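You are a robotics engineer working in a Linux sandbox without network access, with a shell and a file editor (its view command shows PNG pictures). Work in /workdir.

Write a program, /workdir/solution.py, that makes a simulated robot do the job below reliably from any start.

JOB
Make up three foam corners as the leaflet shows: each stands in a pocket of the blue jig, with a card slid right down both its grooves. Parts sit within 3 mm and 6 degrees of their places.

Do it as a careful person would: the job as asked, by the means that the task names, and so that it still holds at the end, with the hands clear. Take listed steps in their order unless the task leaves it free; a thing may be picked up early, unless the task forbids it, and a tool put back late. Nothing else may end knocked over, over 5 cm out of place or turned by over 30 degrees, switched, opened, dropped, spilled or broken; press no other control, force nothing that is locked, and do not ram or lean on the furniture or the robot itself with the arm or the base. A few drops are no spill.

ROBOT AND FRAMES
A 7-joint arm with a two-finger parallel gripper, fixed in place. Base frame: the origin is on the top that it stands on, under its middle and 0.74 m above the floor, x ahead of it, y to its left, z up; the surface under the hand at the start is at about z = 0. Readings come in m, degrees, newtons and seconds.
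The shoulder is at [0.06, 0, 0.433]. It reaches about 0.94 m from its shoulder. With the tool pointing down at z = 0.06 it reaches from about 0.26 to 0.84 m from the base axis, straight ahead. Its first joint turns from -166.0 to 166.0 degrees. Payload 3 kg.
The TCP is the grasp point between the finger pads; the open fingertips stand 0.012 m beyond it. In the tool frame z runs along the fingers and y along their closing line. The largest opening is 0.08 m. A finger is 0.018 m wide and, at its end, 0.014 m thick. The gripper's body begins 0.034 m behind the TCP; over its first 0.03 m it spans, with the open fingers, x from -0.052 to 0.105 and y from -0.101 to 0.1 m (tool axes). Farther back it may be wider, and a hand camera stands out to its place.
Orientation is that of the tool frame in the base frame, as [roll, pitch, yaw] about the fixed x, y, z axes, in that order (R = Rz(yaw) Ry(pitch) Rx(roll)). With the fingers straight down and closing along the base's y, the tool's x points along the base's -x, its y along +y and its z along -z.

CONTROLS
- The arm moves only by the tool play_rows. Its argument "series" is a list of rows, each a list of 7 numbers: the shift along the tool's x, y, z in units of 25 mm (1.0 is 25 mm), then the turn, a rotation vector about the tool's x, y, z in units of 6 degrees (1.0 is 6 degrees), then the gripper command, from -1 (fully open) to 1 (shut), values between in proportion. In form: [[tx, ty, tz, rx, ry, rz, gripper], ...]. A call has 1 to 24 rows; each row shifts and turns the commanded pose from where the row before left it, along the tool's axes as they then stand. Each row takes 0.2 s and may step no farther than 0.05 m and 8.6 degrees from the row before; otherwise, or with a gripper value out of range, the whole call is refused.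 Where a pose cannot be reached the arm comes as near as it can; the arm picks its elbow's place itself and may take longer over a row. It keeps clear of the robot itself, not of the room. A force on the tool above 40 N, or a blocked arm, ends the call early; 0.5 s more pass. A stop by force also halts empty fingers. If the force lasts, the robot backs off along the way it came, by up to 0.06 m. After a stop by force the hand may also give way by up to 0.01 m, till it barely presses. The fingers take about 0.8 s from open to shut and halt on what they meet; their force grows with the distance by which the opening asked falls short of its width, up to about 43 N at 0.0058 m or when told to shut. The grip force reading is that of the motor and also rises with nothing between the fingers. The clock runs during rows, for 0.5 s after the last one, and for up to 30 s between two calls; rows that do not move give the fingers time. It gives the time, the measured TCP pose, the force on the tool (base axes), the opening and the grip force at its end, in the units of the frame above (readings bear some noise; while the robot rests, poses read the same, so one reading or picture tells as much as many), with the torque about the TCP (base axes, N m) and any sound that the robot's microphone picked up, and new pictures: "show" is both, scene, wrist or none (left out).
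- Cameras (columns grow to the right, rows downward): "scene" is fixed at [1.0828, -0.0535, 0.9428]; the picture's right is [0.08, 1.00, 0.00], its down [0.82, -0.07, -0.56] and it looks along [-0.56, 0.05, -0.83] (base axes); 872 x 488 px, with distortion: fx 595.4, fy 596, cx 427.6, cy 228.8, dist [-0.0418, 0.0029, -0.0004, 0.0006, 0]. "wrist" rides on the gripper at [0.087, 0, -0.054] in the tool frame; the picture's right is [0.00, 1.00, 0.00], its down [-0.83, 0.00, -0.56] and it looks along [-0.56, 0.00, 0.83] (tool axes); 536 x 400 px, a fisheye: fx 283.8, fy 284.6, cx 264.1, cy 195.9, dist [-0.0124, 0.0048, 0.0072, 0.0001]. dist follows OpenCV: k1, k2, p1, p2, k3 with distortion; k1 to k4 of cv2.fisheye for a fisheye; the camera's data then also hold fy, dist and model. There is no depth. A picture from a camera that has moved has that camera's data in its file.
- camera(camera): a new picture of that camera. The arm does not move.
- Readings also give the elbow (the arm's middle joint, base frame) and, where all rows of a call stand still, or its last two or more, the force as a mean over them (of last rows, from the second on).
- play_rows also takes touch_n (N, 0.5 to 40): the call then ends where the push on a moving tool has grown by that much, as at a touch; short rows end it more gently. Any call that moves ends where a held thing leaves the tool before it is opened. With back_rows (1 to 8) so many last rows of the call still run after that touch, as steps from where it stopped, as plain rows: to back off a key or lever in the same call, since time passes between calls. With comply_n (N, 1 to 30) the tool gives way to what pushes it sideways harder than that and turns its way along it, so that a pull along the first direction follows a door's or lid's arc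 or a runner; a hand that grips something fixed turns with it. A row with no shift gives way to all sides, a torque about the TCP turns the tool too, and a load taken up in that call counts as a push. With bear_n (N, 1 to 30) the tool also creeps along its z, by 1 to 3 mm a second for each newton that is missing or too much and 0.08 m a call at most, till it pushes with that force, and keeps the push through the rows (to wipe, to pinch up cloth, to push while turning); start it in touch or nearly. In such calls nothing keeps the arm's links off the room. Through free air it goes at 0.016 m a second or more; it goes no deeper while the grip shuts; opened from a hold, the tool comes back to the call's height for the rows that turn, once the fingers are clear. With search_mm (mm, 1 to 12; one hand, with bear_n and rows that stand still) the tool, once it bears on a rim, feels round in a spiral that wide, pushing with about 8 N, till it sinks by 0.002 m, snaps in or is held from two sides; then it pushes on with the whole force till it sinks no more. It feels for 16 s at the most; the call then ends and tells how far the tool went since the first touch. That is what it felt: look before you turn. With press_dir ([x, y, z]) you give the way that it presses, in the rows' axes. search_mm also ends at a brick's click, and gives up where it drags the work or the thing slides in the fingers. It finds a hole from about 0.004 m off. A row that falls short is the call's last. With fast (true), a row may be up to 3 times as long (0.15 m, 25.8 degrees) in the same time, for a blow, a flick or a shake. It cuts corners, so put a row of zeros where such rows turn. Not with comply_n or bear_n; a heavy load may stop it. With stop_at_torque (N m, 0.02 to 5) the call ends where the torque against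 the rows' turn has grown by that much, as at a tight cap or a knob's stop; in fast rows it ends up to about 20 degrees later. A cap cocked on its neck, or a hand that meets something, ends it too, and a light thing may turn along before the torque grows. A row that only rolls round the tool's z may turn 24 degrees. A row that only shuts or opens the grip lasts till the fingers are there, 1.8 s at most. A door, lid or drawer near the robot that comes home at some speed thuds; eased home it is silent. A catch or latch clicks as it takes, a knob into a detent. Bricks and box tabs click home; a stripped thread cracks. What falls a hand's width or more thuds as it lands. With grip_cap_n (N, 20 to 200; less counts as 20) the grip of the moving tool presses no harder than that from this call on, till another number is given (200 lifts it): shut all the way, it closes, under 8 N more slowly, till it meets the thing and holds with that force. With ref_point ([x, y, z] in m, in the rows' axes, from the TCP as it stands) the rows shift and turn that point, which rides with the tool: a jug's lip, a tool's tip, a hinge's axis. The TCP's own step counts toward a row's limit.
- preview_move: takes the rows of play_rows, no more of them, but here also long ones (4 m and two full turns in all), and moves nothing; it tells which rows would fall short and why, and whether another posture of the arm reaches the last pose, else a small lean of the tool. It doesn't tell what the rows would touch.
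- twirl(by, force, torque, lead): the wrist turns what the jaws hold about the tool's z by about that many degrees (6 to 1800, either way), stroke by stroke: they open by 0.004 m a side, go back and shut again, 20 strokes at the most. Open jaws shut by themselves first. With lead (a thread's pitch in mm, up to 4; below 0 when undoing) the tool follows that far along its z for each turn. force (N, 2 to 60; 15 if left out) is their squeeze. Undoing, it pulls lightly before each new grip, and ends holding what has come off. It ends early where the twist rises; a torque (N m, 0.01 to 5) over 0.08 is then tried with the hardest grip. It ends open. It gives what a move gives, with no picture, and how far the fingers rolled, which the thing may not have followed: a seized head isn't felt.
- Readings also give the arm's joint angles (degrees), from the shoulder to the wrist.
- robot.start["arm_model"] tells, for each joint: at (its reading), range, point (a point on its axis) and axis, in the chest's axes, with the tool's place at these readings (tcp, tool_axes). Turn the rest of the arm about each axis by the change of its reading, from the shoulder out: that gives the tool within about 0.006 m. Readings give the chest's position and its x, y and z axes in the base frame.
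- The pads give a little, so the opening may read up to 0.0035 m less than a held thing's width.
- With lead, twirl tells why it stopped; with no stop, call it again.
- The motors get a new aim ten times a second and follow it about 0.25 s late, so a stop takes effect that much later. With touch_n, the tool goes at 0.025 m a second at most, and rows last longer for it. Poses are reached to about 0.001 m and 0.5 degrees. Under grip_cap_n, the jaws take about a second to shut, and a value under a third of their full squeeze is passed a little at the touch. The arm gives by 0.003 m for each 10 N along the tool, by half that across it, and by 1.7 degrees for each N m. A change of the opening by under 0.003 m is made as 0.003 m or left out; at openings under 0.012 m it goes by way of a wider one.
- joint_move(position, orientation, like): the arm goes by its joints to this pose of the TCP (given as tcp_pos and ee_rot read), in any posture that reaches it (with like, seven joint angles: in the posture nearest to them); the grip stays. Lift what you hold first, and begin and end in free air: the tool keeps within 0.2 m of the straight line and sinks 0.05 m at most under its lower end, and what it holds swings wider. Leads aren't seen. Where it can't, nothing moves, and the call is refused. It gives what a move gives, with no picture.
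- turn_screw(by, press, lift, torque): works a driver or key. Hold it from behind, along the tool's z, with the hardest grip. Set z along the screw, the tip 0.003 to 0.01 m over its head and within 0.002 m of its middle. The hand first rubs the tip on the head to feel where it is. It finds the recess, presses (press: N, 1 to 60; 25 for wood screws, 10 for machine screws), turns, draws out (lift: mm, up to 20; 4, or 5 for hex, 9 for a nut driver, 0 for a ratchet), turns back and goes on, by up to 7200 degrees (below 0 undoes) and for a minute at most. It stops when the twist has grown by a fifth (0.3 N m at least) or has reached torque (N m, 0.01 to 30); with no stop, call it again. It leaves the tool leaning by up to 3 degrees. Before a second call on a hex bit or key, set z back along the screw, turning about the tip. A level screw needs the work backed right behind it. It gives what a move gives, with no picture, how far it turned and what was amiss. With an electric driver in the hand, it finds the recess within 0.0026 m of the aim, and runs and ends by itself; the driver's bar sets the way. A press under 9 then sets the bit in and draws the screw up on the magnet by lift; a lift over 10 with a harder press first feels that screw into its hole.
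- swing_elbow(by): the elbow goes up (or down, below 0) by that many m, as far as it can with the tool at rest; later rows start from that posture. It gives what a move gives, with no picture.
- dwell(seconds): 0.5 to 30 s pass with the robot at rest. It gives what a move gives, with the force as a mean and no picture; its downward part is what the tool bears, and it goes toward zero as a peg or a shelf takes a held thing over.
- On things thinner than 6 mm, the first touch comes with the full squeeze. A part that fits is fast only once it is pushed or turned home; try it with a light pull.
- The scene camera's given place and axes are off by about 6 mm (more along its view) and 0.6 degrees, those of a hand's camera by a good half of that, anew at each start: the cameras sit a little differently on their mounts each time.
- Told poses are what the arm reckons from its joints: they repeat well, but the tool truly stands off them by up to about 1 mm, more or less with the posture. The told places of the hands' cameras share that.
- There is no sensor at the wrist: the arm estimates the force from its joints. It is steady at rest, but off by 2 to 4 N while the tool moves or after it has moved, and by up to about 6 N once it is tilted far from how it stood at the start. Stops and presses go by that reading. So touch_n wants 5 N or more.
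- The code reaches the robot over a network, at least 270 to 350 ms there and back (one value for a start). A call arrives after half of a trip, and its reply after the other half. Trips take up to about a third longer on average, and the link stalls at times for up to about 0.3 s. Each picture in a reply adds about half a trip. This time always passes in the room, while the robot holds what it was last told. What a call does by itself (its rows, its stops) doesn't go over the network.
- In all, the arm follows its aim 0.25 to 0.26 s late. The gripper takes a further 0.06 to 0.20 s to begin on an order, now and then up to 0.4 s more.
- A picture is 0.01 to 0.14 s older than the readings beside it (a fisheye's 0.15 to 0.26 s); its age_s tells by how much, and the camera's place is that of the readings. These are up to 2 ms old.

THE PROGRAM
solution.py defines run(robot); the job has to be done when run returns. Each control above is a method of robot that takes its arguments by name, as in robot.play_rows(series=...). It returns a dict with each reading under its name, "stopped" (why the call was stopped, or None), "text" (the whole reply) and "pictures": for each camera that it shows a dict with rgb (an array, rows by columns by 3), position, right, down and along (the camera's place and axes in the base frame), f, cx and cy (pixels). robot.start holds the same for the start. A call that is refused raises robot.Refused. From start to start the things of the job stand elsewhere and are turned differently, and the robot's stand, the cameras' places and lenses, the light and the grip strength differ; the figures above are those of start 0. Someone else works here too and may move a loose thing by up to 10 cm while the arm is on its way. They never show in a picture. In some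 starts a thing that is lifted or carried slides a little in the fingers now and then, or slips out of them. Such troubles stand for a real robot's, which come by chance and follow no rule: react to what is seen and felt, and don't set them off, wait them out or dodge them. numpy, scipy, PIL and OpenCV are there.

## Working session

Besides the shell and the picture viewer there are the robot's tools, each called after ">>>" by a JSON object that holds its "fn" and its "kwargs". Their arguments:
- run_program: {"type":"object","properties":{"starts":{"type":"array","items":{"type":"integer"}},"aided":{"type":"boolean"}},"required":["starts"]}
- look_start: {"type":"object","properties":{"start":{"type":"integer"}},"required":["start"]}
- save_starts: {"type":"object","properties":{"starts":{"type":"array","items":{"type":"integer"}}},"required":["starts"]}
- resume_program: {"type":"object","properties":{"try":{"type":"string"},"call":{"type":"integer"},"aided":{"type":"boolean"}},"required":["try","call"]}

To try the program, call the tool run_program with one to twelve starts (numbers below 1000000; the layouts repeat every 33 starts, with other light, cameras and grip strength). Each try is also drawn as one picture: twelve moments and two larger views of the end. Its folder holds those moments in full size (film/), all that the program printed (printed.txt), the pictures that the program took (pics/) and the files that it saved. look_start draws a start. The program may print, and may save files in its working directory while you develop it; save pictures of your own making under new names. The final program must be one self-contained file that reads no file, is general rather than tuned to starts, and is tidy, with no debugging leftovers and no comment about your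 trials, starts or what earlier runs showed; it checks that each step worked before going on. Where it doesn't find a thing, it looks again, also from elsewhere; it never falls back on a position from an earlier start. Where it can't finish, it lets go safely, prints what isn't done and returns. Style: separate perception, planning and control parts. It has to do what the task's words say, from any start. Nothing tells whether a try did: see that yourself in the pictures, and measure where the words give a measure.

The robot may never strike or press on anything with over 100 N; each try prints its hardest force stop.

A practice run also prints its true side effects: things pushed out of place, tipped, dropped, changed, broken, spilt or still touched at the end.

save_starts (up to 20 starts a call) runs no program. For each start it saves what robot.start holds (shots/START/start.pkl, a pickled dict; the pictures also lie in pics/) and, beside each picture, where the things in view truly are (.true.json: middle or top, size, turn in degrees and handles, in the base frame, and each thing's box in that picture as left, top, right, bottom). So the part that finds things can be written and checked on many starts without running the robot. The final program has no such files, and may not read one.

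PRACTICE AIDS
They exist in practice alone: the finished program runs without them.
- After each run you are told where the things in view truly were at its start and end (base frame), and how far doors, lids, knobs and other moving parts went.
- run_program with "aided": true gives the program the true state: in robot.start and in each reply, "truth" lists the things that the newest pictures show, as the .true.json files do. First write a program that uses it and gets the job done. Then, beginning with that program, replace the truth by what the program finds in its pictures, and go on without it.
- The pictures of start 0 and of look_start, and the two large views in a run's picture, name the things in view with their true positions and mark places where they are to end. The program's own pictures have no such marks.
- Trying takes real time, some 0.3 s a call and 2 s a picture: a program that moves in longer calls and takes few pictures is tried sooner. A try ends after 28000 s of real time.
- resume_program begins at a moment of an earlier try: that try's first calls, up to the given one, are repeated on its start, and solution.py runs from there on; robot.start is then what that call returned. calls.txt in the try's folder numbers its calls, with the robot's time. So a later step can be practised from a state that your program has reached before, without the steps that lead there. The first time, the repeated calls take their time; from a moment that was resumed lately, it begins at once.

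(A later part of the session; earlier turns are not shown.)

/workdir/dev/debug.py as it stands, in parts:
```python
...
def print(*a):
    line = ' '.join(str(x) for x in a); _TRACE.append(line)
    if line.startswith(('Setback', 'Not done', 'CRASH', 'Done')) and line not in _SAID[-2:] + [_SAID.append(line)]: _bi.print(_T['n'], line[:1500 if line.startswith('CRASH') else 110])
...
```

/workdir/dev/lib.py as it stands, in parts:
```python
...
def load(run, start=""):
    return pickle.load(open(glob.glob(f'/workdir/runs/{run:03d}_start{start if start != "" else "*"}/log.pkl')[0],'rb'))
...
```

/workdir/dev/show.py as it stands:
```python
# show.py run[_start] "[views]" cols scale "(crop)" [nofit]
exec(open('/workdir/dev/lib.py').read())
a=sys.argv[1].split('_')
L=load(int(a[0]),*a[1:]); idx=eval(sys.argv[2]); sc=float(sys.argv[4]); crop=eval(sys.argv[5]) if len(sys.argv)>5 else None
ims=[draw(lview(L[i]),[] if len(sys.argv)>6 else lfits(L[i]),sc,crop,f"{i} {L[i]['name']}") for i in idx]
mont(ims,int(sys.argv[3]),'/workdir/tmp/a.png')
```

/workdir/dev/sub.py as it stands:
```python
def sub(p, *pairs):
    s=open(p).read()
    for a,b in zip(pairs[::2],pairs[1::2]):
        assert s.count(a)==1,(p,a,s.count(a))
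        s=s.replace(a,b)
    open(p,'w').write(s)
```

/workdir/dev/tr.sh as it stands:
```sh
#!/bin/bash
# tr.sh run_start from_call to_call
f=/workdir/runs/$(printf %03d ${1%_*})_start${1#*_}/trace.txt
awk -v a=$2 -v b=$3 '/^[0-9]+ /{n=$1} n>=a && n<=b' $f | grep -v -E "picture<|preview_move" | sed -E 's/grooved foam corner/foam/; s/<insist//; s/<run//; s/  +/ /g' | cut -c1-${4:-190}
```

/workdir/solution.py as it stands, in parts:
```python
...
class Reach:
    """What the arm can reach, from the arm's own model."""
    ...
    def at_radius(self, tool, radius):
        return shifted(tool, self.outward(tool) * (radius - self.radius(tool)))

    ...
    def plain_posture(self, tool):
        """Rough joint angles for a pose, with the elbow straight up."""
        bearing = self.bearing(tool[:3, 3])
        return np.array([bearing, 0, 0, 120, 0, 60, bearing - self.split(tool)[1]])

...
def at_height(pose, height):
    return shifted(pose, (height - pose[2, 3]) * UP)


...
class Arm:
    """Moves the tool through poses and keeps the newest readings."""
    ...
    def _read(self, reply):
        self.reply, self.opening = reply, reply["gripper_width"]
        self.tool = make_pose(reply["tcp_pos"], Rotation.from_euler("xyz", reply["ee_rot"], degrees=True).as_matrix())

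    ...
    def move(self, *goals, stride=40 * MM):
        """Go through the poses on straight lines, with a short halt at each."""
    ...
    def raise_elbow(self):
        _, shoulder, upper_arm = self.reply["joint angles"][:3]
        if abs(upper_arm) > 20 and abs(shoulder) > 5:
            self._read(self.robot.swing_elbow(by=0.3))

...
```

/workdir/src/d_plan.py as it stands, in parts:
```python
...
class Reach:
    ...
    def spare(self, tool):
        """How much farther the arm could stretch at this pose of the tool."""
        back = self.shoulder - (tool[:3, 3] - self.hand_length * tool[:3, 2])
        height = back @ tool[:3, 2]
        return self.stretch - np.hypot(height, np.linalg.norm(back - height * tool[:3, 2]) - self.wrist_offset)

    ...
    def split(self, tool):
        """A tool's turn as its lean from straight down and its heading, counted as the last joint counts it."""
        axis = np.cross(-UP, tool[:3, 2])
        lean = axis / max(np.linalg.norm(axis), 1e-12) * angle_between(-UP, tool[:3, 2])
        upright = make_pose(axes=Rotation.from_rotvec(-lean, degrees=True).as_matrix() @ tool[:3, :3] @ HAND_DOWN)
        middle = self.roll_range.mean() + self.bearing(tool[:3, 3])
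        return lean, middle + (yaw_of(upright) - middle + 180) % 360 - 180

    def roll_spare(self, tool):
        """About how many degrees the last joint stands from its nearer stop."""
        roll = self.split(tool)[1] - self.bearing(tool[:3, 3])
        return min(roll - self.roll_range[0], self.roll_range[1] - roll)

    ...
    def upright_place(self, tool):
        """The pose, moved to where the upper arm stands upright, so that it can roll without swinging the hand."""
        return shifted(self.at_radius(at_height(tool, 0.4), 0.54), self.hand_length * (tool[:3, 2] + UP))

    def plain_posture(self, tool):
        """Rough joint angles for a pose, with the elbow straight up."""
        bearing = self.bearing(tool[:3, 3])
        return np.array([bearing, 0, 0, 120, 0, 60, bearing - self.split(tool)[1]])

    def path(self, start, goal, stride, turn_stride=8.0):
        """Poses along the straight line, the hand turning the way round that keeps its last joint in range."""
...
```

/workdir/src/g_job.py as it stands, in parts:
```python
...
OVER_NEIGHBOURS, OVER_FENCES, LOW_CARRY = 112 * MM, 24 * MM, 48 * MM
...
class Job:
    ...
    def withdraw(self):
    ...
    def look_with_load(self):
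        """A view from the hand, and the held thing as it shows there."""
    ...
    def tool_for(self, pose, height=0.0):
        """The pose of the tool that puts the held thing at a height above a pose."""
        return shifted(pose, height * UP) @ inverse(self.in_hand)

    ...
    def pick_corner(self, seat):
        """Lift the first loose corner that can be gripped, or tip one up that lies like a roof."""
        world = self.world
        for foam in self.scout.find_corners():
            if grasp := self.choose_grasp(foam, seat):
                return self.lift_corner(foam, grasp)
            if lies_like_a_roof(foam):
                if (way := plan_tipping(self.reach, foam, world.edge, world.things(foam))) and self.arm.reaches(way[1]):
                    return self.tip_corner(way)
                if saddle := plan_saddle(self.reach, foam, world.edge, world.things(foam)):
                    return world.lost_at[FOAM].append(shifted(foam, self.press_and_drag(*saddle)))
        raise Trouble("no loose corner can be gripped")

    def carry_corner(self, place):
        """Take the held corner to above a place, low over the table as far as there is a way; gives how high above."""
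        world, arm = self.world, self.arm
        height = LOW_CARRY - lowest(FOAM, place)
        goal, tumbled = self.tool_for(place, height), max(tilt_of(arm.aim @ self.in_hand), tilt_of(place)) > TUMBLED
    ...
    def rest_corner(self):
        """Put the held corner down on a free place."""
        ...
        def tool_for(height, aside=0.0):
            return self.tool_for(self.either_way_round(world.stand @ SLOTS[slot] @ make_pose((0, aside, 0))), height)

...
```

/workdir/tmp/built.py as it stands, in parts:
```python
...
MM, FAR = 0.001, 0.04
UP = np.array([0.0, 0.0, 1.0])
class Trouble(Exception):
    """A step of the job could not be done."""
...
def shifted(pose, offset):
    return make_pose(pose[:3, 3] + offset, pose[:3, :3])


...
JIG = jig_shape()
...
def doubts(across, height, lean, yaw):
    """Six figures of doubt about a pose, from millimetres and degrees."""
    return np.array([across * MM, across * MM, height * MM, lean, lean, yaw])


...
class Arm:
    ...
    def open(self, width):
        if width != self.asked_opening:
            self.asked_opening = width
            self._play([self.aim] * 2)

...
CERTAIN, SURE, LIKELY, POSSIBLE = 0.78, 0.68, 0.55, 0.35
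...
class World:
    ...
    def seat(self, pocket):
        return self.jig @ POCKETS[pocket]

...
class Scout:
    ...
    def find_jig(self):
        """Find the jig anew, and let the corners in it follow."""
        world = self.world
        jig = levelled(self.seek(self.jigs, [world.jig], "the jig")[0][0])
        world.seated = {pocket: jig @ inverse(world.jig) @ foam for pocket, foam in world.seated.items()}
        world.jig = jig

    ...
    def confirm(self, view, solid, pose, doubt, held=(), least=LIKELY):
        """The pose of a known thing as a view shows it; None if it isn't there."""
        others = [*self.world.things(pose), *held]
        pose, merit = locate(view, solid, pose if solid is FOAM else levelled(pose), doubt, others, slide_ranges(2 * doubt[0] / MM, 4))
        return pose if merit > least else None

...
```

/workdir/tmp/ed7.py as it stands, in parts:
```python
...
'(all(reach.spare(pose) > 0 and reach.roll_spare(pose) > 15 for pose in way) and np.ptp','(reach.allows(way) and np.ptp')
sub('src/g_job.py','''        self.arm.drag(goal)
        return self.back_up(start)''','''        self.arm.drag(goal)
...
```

```bash
cd /workdir; dev/tr.sh 35_18 60 103 170 | grep -E "^[0-9]" | sed -E 's/ F\[[^]]*\]//; s/out of reach.*/OOR/' ; grep -n -E "^(106|111) " runs/035_start18/calls.txt | cut -c1-600
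```

```text
60 126s feel<face_wall<advance n9 p[524. -27.4 129.2] r[-179.8, 0.2, -95.7] w1.5 q[-32 27 23 140 -35 18 -63] 
61 127s open<release<face_wall n2 p[524. -27.5 129.2] r[-179.8, 0.2, -95.7] w10.5 q[-32 27 23 140 -35 18 -63] 
62 128s move<release<face_wall n3 p[523.4 -27.9 174.4] r[-179.8, 0.2, -95.7] w10.5 q[-39 19 31 143 -26 22 -69] 
63 131s move<travel<look_at n9 p[463.4 -44.8 190.2] r[180.0, 5.7, -140.7] w10.5 q[-44 8 34 157 -2 12 -47] 
64 132s raise_elbow<travel<look_at n0 p[463.6 -45. 190. ] r[-180.0, 5.6, -140.5] w10.5 q[-43 8 34 157 -2 12 -47] OOR
66 135s open<pick_card<face_wall n2 p[463.5 -45. 190. ] r[-180.0, 5.6, -140.5] w22.5 q[-43 8 34 157 -2 12 -47] 
67 139s move<travel<pick_card n14 p[344. 222.3 190.7] r[180.0, -0.1, -45.1] w22.5 q[-26 4 60 163 -13 16 -88] 
69 142s move<pick_card<face_wall n3 p[319.6 203.3 115.5] r[179.9, 0.1, -43.4] w22.5 q[ 5 21 17 158 -68 6 -47] 
70 145s feel<pick_card<face_wall n9 p[320. 203. 80.5] r[179.9, 0.2, -43.4] w22.5 q[ 13 29 8 151 -85 4 -31] 
71 146s pinch<take<pinch_card n2 p[319.8 202.9 80.2] r[179.9, 0.2, -43.4] w1.5 q[ 13 29 8 151 -85 4 -30] 
72 148s move<slide_stand<pick_card n5 p[343.3 228.6 80.1] r[179.7, 0.2, -43.5] w1.5 q[ 10 30 14 148 -72 8 -42] 
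73 150s move<pick_card<face_wall n3 p[343.7 228.4 104.9] r[179.9, 0.2, -43.5] w1.5 q[ 5 25 20 152 -64 9 -49] 
74 151s move<pick_card<face_wall n3 p[343.8 228.5 177.8] r[179.9, 0.2, -43.4] w1.5 q[-20 9 52 161 -28 15 -78] 
75 157s move<travel<face_wall n24 p[492.4 10.5 225. ] r[-179.9, 0.0, 174.5] w1.5 q[-97 -22 105 148 40 33 -22] 
76 158s move<travel<face_wall n1 p[492.3 9.3 213.3] r[-179.9, 0.0, 174.0] w1.5 q[-102 -23 110 148 43 32 -23] 
77 159s raise_elbow<travel<face_wall n0 p[492.3 9.5 213.6] r[-179.9, 0.0, 174.1] w1.5 q[-112 -14 118 149 29 27 -13] OOR
78 160s move<line_up<face_wall n1 p[492.3 9.5 213.6] r[-179.9, 0.0, 174.0] w1.5 q[-112 -14 118 149 29 27 -13] 
80 163s move<line_up<face_wall n1 p[492.2 8.6 193.7] r[-179.9, 0.1, 173.9] w1.5 q[-119 -18 126 148 34 25 -17] 
82 165s move<face_wall<advance n1 p[492.3 9.4 191.6] r[-179.9, 0.0, 174.0] w1.5 q[-120 -18 127 148 35 25 -18] 
83 167s feel<face_wall<advance n5 p[491.9 9.1 182.6] r[-179.9, 0.0, 174.5] w1.5 q[-122 -19 130 148 38 24 -20] 
84 168s move<face_wall<advance n1 p[491.9 10.5 182.6] r[-179.9, 0.0, 174.5] w1.5 q[-122 -19 130 148 38 24 -20] 
85 170s feel<face_wall<advance n8 p[491.9 10.4 171.1] r[-179.9, 0.0, 174.4] w1.5 q[-125 -22 134 147 42 23 -23] 
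86 173s feel<face_wall<advance n9 p[491.8 10.6 129.2] r[-179.9, 0.0, 174.0] w1.5 q[-130 -30 142 143 56 22 -33] 
87 174s open<release<face_wall n2 p[491.8 10.7 129.2] r[-179.9, 0.0, 174.0] w10.5 q[-130 -30 142 143 56 22 -33] 
88 176s move<release<face_wall n3 p[492. 10.8 174. ] r[-179.9, 0.0, 174.0] w10.5 q[-120 -23 129 147 45 25 -24] 
89 177s move<travel<look_at n1 p[492.3 10.9 190.3] r[-179.9, 0.0, 174.0] w10.5 q[-116 -20 124 148 40 26 -21] 
90 178s raise_elbow<travel<look_at n0 p[492.1 10.9 190.1] r[-179.9, 0.0, 174.0] w10.5 q[-124 -16 131 149 32 24 -15] OOR
91 180s move<straighten<travel n6 p[598.8 13. 400.9] r[-179.9, 0.0, 174.0] w10.5 q[-107 -1 108 123 1 57 7] 
92 185s straighten<travel<look_at n0 p[599.9 13.2 400.3] r[-180.0, 0.0, 174.0] w10.5 q[-155 -1 156 123 0 57 7] 
93 187s move<travel<look_at n7 p[463.1 -45.8 190.2] r[-179.8, 5.9, -141.1] w10.5 q[-140 -10 139 155 39 16 -76] 
94 188s raise_elbow<travel<look_at n0 p[462.7 -44.8 189.7] r[-179.8, 5.8, -140.6] w10.5 q[-140 -10 139 155 39 16 -77] OOR
96 192s move<travel<look_at n4 p[463.2 -44.6 319.1] r[-179.8, 5.8, -140.6] w10.5 q[-141 23 131 155 -21 38 -31] 
97 193s raise_elbow<travel<look_at n0 p[463.4 -44.6 319.2] r[-179.8, 5.8, -140.6] w10.5 q[-150 20 140 156 -14 37 -36] OOR
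98 196s move<straighten<travel n5 p[613.6 -46.8 400.6] r[-179.8, 5.8, -140.6] w10.5 q[-127 -2 121 123 7 52 -50] 
99 201s straighten<travel<look_at n0 p[613.3 -46.9 400.6] r[-179.7, 5.8, -140.6] w10.5 q[-158 -1 152 123 6 52 -49] 
100 203s move<travel<look_at n9 p[ 647.9 -239.3 318.9] r[179.9, -4.6, 157.4] w10.5 q[-154 -39 122 100 35 67 -21] 
101 205s raise_elbow<travel<look_at n0 p[ 647.8 -239.2 320.3] r[180.0, -4.5, 157.6] w10.5 q[-162 -32 134 101 25 63 -16] OOR
103 209s open<grip_corner<lift_corner n2 p[ 647.8 -238.9 320.1] r[180.0, -4.5, 157.6] w46.5 q[-162 -32 134 101 26 63 -16] 
106:106 215.8 s joint_move
111:111 232.0 s joint_move
```

```bash
cd /workdir; python3 dev/show.py 35_23 "[46,47,48,51]" 2 1 None; sed -n 215,345p src/d_plan.py
```

```text
def plan_grasp(reach, foam, seat, things):
    """The best grasp of a corner's top, if possible one that serves to stand it in its seat too; None if there is none."""
    best = None
    for grasp in TOP_GRASPS:
        if best and grasp.cost >= best[0]:
            break
        tool, placing = foam @ grasp.tool, seat @ inverse(grasp.held)
        if reach.spare(tool) < LEAST_SPARE:
            continue
        direct = grasp.upright and reach.allows([placing], 0.02, 20)
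        cost = grasp.cost + 0.2 * max(0, 70 - reach.roll_spare(tool)) + 0.5 * max(0, 0.02 - reach.spare(tool)) / MM
        cramp = 0.2 * max(0, 70 - reach.roll_spare(placing)) + 0.5 * max(0, 0.34 - reach.radius(placing)) / MM
        cost += min(cramp, 29) if direct else 30
        if (not best or cost < best[0]) and grasp_fits(reach, grasp, foam, things):
            best = cost, grasp


def resting_places(reach, foam, held, landmarks, edge, things):
    """Free places within easy reach, near the landmarks, where a held corner can be put down to be taken anew.

    It is stood upright if the hand can lean that far, and else laid on a wall, crosswise to the arm.
    """
    stance = next(stance for stance in STANCES if lean_of(stance @ inverse(held)) < MOST_LEAN or stance is STANCES[-1])
    bounds, middle = cv2.convexHull(np.float32([pose[:2, 3] for pose in landmarks])), transform(foam, FOAM.middle)
    options = []
    for x, y in middle[:2] + np.array(list(itertools.product(np.arange(-0.4, 0.41, 0.025), repeat=2))):
        spot, outside = level_pose(x, y, 6 * MM), max(0, -cv2.pointPolygonTest(bounds, (x, y), True))
        if outside < 0.1 and 0.42 < reach.radius(spot) < 0.76 and inside_edge(edge, spot) > 0.07:
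            options += [(np.hypot(*(middle[:2] - (x, y))) + 2 * outside + abs(swing) * MM, spot, swing)
                        for swing in range(-180, 180, 30)]
    for _, spot, swing in sorted(options, key=lambda option: option[0]):
        place = spot @ level_pose(0, 0, 0, yaw_of(foam @ inverse(stance)) + swing) @ stance
        tool = place @ inverse(held)
        if (reach.allows([tool], 0.02, 20) and abs(place[:3, 2] @ reach.outward(place)) < 0.6
                and gap([(FOAM, place)], things) > 25 * MM and clearance(whole_hand(tool, FOAM_OPENING), things) > 6 * MM):
            yield place


def plan_low_route(reach, start, goal, held, things):
    """Poses of the tool that carry a corner round the tall things; they end short of the goal where that can't be.

    The corner keeps to the stretch of table between the jig and the corners, where nothing else stands.
    """
    load = [(FOAM, start @ held), (FOAM, goal @ held)]
    bounds = cv2.convexHull(np.float32([point for solid, pose in things + load if solid in (FOAM, JIG)
                                        for point in transform(pose, solid.corners)[:, :2]]))
    points = transform(inverse(start), points_of([load[0], *whole_hand(start, WALL)])[::5])

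    def room(poses):
        return min(gap_from(transform(pose, points), tall(things)) for pose in poses)

    def free(first, last):
        poses = reach.path(first, last, 15 * MM)
        middles = [transform(pose @ held, FOAM.middle)[:2] for pose in poses]
        return (all(cv2.pointPolygonTest(bounds, middle.tolist(), True) > 0.02 for middle in middles)
                and all(reach.spare(pose) > 0 for pose in poses) and all(room([pose]) > least for pose in poses))

    least = min(12 * MM, room([start, goal]) - MM)
    shifts = [np.zeros(3)] + [turn(UP, yaw)[:, 0] * length for length in (0.06, 0.12) for yaw in range(0, 360, 30)]
    outs, ins = ([pose for pose in (shifted(end, shift) for shift in shifts) if free(end, pose)] for end in (start, goal))
    routes = sorted(itertools.product(outs, ins),
                    key=lambda route: sum(apart(*leg)[0] for leg in zip((start, *route), (*route, goal))))
    for route in routes[:60]:
        if free(*route):
            return [*route, goal]
    return [min(outs + [start], key=lambda pose: apart(pose, goal)[0])]


def away_from_robot(reach, stand):
    """The level direction across the stand's slots that leads away from the robot."""
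    across = stand[:3, 1] * [1, 1, 0]
    return across * np.sign(across @ (stand[:3, 3] - reach.shoulder))


def inside_edge(edge, pose):
    """How far a place lies within the table's edge."""
    return -transform(inverse(edge), pose[:3, 3])[1]


def plan_card_order(reach, stand, slots, jig, strays):
    """Slots in the order to use them: those clear of stray things first, the outer line first, the jig's side first."""
    def rank(slot):
        card = stand @ SLOTS[slot]
        parts = [(CARD, card), *hand_parts(card @ inverse(card_in_hand(CARD_GRIP_DEPTHS[0])), CARD_OPENING)]
        return (gap(parts, strays) < MM, -round(SLOTS[slot][:3, 3] @ away, 3),
                apart(card, jig)[0])

    away = stand[:3, :3].T @ away_from_robot(reach, stand)
    return sorted(slots, key=rank)


def plan_stand_shift(reach, stand, slots, edge, things):
    """How to draw the stand away from the robot's body so that the hand gets at the cards in these slots."""
    def innermost(shift):
        return min(reach.radius(shifted(stand, shift * away) @ SLOTS[slot]) for slot in slots)

    shift, away = 0.0, away_from_robot(reach, stand)
    if innermost(shift) < CARD_RADIUS - 0.015:
        while (innermost(shift) < CARD_RADIUS and inside_edge(edge, shifted(stand, shift * away)) > 0.07
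               and gap([(STAND, shifted(stand, (shift + 5 * MM) * away))], things) > 4 * MM):
            shift += 5 * MM
    return shift * away


def plan_rail_grasp(reach, stand, shift, things):
    """The pose of the tool that pinches a slot's rails and has room to slide the stand; None if there is none."""
    options = []
    for slot, flip in itertools.product(SLOTS, (0, 180)):
        tool = at_height(stand @ slot, RAIL_GRIP) @ make_pose(axes=turn(UP, flip) @ HAND_DOWN)
        way = [shifted(tool, part * shift) for part in np.linspace(0, 1, 5)]
        room = min(gap(whole_hand(pose, RAIL_OPENING), things) for pose in way)
        if room > 5 * MM and reach.roll_spare(tool) > 15:
            options.append((3 * min(room, 0.015) + reach.radius(way[-1]) + 1e-4 * reach.roll_spare(tool), tool))
    return max(options, key=lambda option: option[0])[1] if options else None


def card_in_hand(depth):
    """A card in the tool's frame, its x towards the camera, pinched so far below its top."""
    return inverse(make_pose((0, 0, CARD_HEIGHT - depth), np.diag([1.0, -1.0, -1.0])))


def plan_card_grasp(reach, card, things):
    """The pose of the tool that pinches a card's top, and the card in the tool's frame."""
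    options = []
    for flip, depth in itertools.product((0, 180), CARD_GRIP_DEPTHS):
        held = card_in_hand(depth)
        tool = card @ level_pose(0, 0, 0, flip) @ inverse(held)
        room = min(gap(whole_hand(tool, CARD_OPENING), things), 3 * MM)
        options.append((20 * room / MM + depth / MM + 0.2 * min(reach.roll_spare(tool), 90), tool, held))
    return max(options, key=lambda option: option[0])[1:]
```

View /workdir/tmp/a.png

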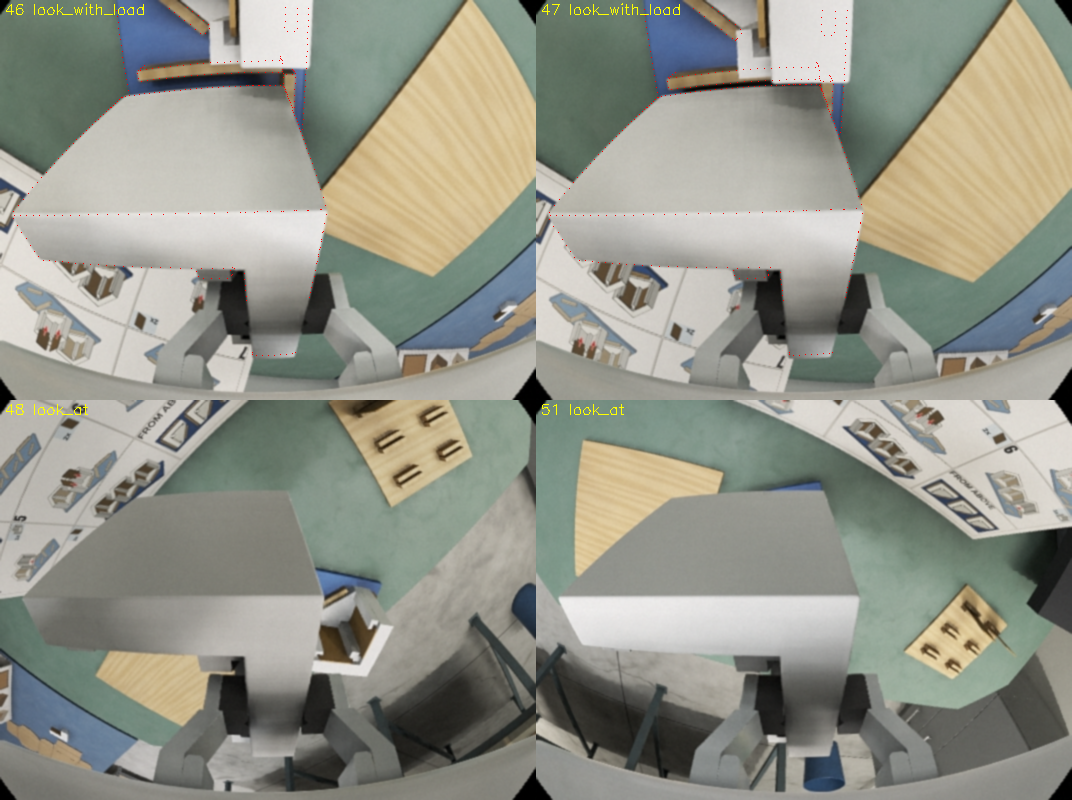

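```bash
cd /workdir; for f in runs/0{1,2,3}*/trace.txt; do grep -E "^[0-9]+ " $f | grep -v preview | grep -B1 -E "^[0-9]+ [0-9]+s straighten<" | grep -v '^--' | sed -E 's/^([0-9]+) ([0-9]+s) ([a-z_]+)<.*(q\[[^]]*\]).*/\2 \3 \4/; s/  +/ /g' | paste - - | sed "s|^|$(basename $(dirname $f)) |"; done | tail -70
```

```text
015_start0 97s move q[ 16 -20 -44 139 -16 57 103]	99s straighten q[-38 -15 9 140 3 55 88]
015_start0 224s move q[-96 -45 70 134 42 75 -33]	227s straighten q[-16 -12 0 137 0 60 0]
015_start0 395s move q[-106 41 113 136 -40 68 -158]	400s straighten q[ 8 -14 -8 139 -2 56 -187]
015_start12 38s move q[ -73 30 120 138 -30 61 -147]	43s straighten q[ 43 -15 0 140 0 55 -170]
015_start12 278s move q[ -22 -20 42 140 17 56 -105]	280s straighten q[ 22 -15 0 140 1 54 -92]
015_start12 312s move q[ -20 -18 63 130 12 71 -204]	315s straighten q[ 45 -7 2 130 -3 70 -191]
015_start12 404s move q[ -11 -14 55 130 8 70 -200]	407s straighten q[ 45 -8 1 130 -2 70 -192]
015_start12 498s move q[ 5 -17 46 135 13 63 -195]	500s straighten q[ 53 -12 1 135 -1 62 -184]
015_start12 590s move q[ 6 -17 45 135 12 63 -195]	592s straighten q[ 52 -12 1 135 0 62 -185]
015_start13 227s move q[ 102 31 -121 140 25 57 54]	232s straighten q[-16 -16 0 141 -6 53 78]
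015_start4 100s move q[-31 -23 49 139 20 58 -93]	102s straighten q[ 20 -15 0 140 0 55 -77]
016_start13 71s move q[-75 -19 39 139 14 56 -93]	73s straighten q[-33 -15 -1 140 0 55 -81]
016_start13 171s move q[ 102 30 -121 140 24 57 54]	176s straighten q[-16 -15 1 141 -6 53 78]
016_start13 226s move q[ 99 33 -118 140 28 58 52]	231s straighten q[-16 -15 1 141 -7 53 78]
019_start1 618s move q[ 34 1 62 123 -1 57 -85]	620s straighten q[ 48 0 48 123 0 57 -85]
019_start1 1319s move q[108 3 -69 123 6 50 -18]	1322s straighten q[ 57 1 -17 123 2 50 -16]
029_start1 399s move q[ 19 1 62 123 -1 57 -96]	402s straighten q[ 37 1 44 123 -1 57 -97]
029_start1 490s move q[ 13 1 75 122 -1 62 1]	494s straighten q[ 28 0 60 122 0 62 0]
032_start21 92s move q[ 17 6 14 112 96 36 -157]	95s straighten q[ -37 16 74 112 86 24 -158]
032_start21 106s raise_elbow q[ 10 6 21 111 96 36 -158]	108s straighten q[ -38 16 75 112 86 24 -158]
032_start25 94s raise_elbow q[ 9 8 23 108 100 25 -68]	96s straighten q[-21 13 57 108 96 19 -69]
032_start25 105s move q[ 15 8 16 109 101 26 -68]	107s straighten q[-21 14 57 108 96 18 -69]
034_start25 89s move q[ 22 13 8 100 118 10 -77]	93s straighten q[-34 34 74 115 21 -20 -6]
034_start25 99s raise_elbow q[ 0 20 23 110 -42 -24 71]	102s straighten q[-27 30 68 114 15 -21 3]
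034_start25 106s raise_elbow q[ -7 21 41 115 -10 -22 39]	108s straighten q[-20 30 67 113 27 -24 -6]
034_start25 586s raise_elbow q[ 36 9 -23 117 -51 11 -116]	587s straighten q[ 51 11 -39 118 -45 9 -120]
034_start27 94s move q[ -3 11 16 104 -112 17 69]	98s straighten q[ 76 32 -69 116 10 -17 -22]
034_start27 104s raise_elbow q[ 62 26 -49 112 36 -20 -55]	107s straighten q[ 73 36 -78 114 -27 -20 15]
034_start27 112s raise_elbow q[ 38 20 -25 111 39 -23 -68]	115s straighten q[ 62 29 -65 115 -15 -21 -6]
035_start18 180s move q[-107 -1 108 123 1 57 7]	185s straighten q[-155 -1 156 123 0 57 7]
035_start18 196s move q[-127 -2 121 123 7 52 -50]	201s straighten q[-158 -1 152 123 6 52 -49]
035_start18 212s move q[-131 0 109 122 0 62 0]	216s straighten q[-131 0 109 122 0 62 0]
035_start18 228s raise_elbow q[-121 -8 94 122 9 57 -158]	232s straighten q[ -53 1 28 123 -1 57 -151]
035_start20 482s move q[ 14 1 64 122 -2 57 -101]	485s straighten q[ 33 1 45 123 -1 57 -102]
```

```bash
cd /workdir; python3 - <<'E'
import pickle,glob,numpy as np
s=pickle.load(open('shots/18/start.pkl','rb'))
m=s['arm_model']
for k in m: print(k, np.round(np.array(m[k],float),3).tolist())
E
grep -l "joint_move" dev/*.py
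```

```text
at [1.82, -13.22, 0.69, 148.4, 0.23, 44.81, 2.3]
range [[-164.0, 164.0], [-99.0, 99.0], [-164.0, 164.0], [6.0, 174.0], [-164.0, 164.0], [-33.0, 179.0], [-209.0, 119.0]]
point [[0.06, 0.0, 0.0], [0.06, 0.0, 0.0], [-0.012, -0.002, 0.308], [0.068, 0.001, 0.326], [0.397, 0.015, 0.112], [0.397, 0.015, 0.112], [0.485, 0.018, 0.005]]
axis [[0.0, 0.0, 1.0], [-0.032, 1.0, 0.0], [-0.229, -0.007, 0.974], [-0.044, 0.999, -0.003], [0.704, 0.029, -0.709], [-0.041, 0.999, 0.0], [0.0, 0.0, -1.0]]
slides [0.0, 0.0, 0.0, 0.0, 0.0, 0.0, 0.0]
tcp [0.485, 0.019, -0.095]
tool_axes [[-1.0, -0.0, 0.0], [-0.0, 1.0, 0.0], [0.0, 0.0, -1.0]]
dev/base.py
```

```bash
cd /workdir; cat > dev/exp9.py <<'E'


def run(robot):
    reach = Reach(pickle_start(robot))
E
cat > dev/exp9.py <<'E'

import pickle
def run(robot):
    reach = Reach(pickle.load(open('/workdir/shots/18/start.pkl', 'rb')))
    arm = Arm(robot, reach, [])
    arm.asked_opening = 0.01
    P = __import__('builtins').print
    wound = None
    def jm(pose, like):
        angles = Rotation.from_matrix(pose[:3, :3]).as_euler("xyz", degrees=True)
        t = arm.reply['time']; q = np.round(arm.reply['joint angles'])
        try:
            arm._read(robot.joint_move(position=pose[:3, 3].tolist(), orientation=angles.tolist(), like=list(map(float, like))))
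            P('  ', q, '->', np.round(arm.reply['joint angles']), round(arm.reply['time'] - t))
        except robot.Refused as r: P('  ', q, 'refused', str(r)[:200])
        arm.aim = arm.tool
    for r in (0.44, 0.48, 0.51, 0.57, 0.6, 0.64):
        pose = reach.at_radius(at_height(arm.aim, 0.4), r)
        try: arm.move(pose)
        except Trouble as t: P(t)
        arm.raise_elbow()
        P(r)
        like = reach.plain_posture(pose)
        jm(pose, like)
        like = like.copy(); like[0] -= 140; like[2] = 140
        jm(pose, like)
E
cat src/*.py dev/exp9.py > solution.py
```

```text
(no output)
```

>>> {"fn": "resume_program", "kwargs": {"try": "035_start18", "call": 90, "aided": true}}

```text
start 18: the program ran to its end; ended at 254 s after 24 calls; force stops 0; side effects: none; picture: runs/036_start18/film.png
truly, at the start (base frame, m): corner jig middle [0.494, -0.123, 0.015], turned -96.0 degrees; grooved foam corner middle [0.721, -0.422, 0.056], turned 137.0 degrees; kraft facing card middle [0.326, 0.09, 0.047], turned 135.0 degrees; kraft facing card middle [0.285, 0.049, 0.047], turned 135.0 degrees; grooved foam corner middle [0.636, -0.328, 0.056], turned -135.0 degrees; kraft facing card middle [0.248, 0.012, 0.047], turned 135.0 degrees; kraft facing card middle [0.264, 0.147, 0.047], turned 135.0 degrees; grooved foam corner middle [0.77, -0.29, 0.056], turned 46.0 degrees; kraft facing card middle [0.225, 0.108, 0.047], turned 135.0 degrees; kraft facing card middle [0.186, 0.069, 0.047], turned 135.0 degrees; card stand middle [0.256, 0.079, 0.012], turned 135.0 degrees
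truly, at the end (base frame, m): corner jig middle [0.494, -0.123, 0.015], turned -96.0 degrees; grooved foam corner middle [0.721, -0.422, 0.056], turned 137.0 degrees; kraft facing card middle [0.524, -0.026, 0.073], turned 84.0 degrees; kraft facing card middle [0.362, 0.129, 0.047], turned 135.0 degrees; grooved foam corner middle [0.502, -0.014, 0.064], turned -96.0 degrees; kraft facing card middle [0.324, 0.09, 0.047], turned 135.0 degrees; kraft facing card middle [0.494, 0.01, 0.073], turned -6.0 degrees; grooved foam corner middle [0.77, -0.29, 0.056], turned 46.0 degrees; kraft facing card middle [0.303, 0.188, 0.047], turned 135.0 degrees; kraft facing card middle [0.264, 0.149, 0.047], turned 135.0 degrees
0.44
   [-144.   20.  147.  141.  -13.   56.   17.] -> [ -5. -16.   7. 141.   2.  55.   6.] 5
   [ -5. -16.   7. 141.   2.  55.   6.] -> [-132.   23.  136.  141.  -19.   58.   22.] 5
0.48
   [-156.   10.  158.  134.   -5.   56.   11.] -> [ -0.  -9.   2. 134.   0.  55.   8.] 6
   [ -0.  -9.   2. 134.   0.  55.   8.] -> [-131.   14.  134.  134.  -12.   56.   17.] 5
0.51
   [-128.    7.  130.  128.   -6.   56.   12.] -> [ -3.  -4.   4. 128.   0.  56.   8.] 5
   [ -3.  -4.   4. 128.   0.  56.   8.] -> [-129.    6.  132.  128.   -6.   56.   12.] 5
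0.57
   [-128.   -9.  128.  116.    8.   59.    1.] -> [  3.   6.  -1. 116.   0.  58.   7.] 5
   [  3.   6.  -1. 116.   0.  58.   7.] -> [-131.   -8.  131.  116.    8.   59.    2.] 5
0.6
   [-133.  -16.  131.  109.   14.   61.   -2.] -> [  0.  11.   1. 110.   0.  60.   7.] 5
   [  0.  11.   1. 110.   0.  60.   7.] -> [-134.  -15.  132.  109.   13.   61.   -2.] 5
0.64
   [-144.  -22.  141.  100.   15.   64.   -2.] -> [  4.  18.  -2. 100.   1.  63.   7.] 5
   [  4.  18.  -2. 100.   1.  63.   7.] -> [-136.  -25.  131.   99.   20.   66.   -6.] 5
```

```bash
cd /workdir; cp -r src tmp/src_ctx7; cat > tmp/ed8.py <<'E'
import sys; sys.path.insert(0, 'dev')
from sub import sub
sub('src/d_plan.py', '''        """The pose, moved to where the upper arm stands upright, so that it can roll without swinging the hand."""
        return shifted(self.at_radius(at_height(tool, 0.4), 0.54), self.hand_length * (tool[:3, 2] + UP))''',
'''        """The pose, moved to where the upper arm stands nearly upright, so that its roll hardly swings the hand."""
        return shifted(self.at_radius(at_height(tool, 0.4), 0.6), self.hand_length * (tool[:3, 2] + UP))''',
'return np.array([bearing, 0, 0, 120, 0, 60, bearing - self.split(tool)[1]])', 'return np.array([bearing, 10, 0, 110, 0, 60, bearing - self.split(tool)[1]])',
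'''        cost = grasp.cost + 0.2 * max(0, 70 - reach.roll_spare(tool)) + 0.5 * max(0, 0.02 - reach.spare(tool)) / MM
''', '''        strain = np.interp(reach.spare(tool), (0, 0.01, 0.02), (25, 5, 0))
        cost = grasp.cost + strain + 0.2 * max(0, 70 - reach.roll_spare(tool))
''')
sub('src/g_job.py', '''        world = self.world
        for height, doubt in ((self.carry_corner(world.seat(pocket)), 3), (OVER_FENCES, 1)):
            self.arm.move(self.tool_for(world.seat(pocket), height))
            view, load = self.look_with_load()
            jig = self.scout.confirm(view, JIG, world.jig, doubts(doubt, 1, 0.2, 1), load, POSSIBLE)
            if jig is None:
                self.withdraw()
                self.scout.find_jig()
                raise Trouble("the jig wasn't where it had been")
            world.jig = jig
''', '''        world = self.world

        def line_up(height, doubt):
            self.arm.move(self.tool_for(world.seat(pocket), height))
            view, load = self.look_with_load()
            jig = self.scout.confirm(view, JIG, world.jig, doubts(doubt, 1, 0.2, 1), load, POSSIBLE)
            world.jig = world.jig if jig is None else jig
            return jig is not None

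        if not any(line_up(height, 3) for height in (self.carry_corner(world.seat(pocket)), OVER_NEIGHBOURS)):
            self.rest_corner()
            self.scout.find_jig()
            raise Trouble("the jig wasn't where it had been")
        line_up(OVER_FENCES, 1)
''')
E
python3 tmp/ed8.py; dev/build.sh
```

```text
2402 solution.py
```

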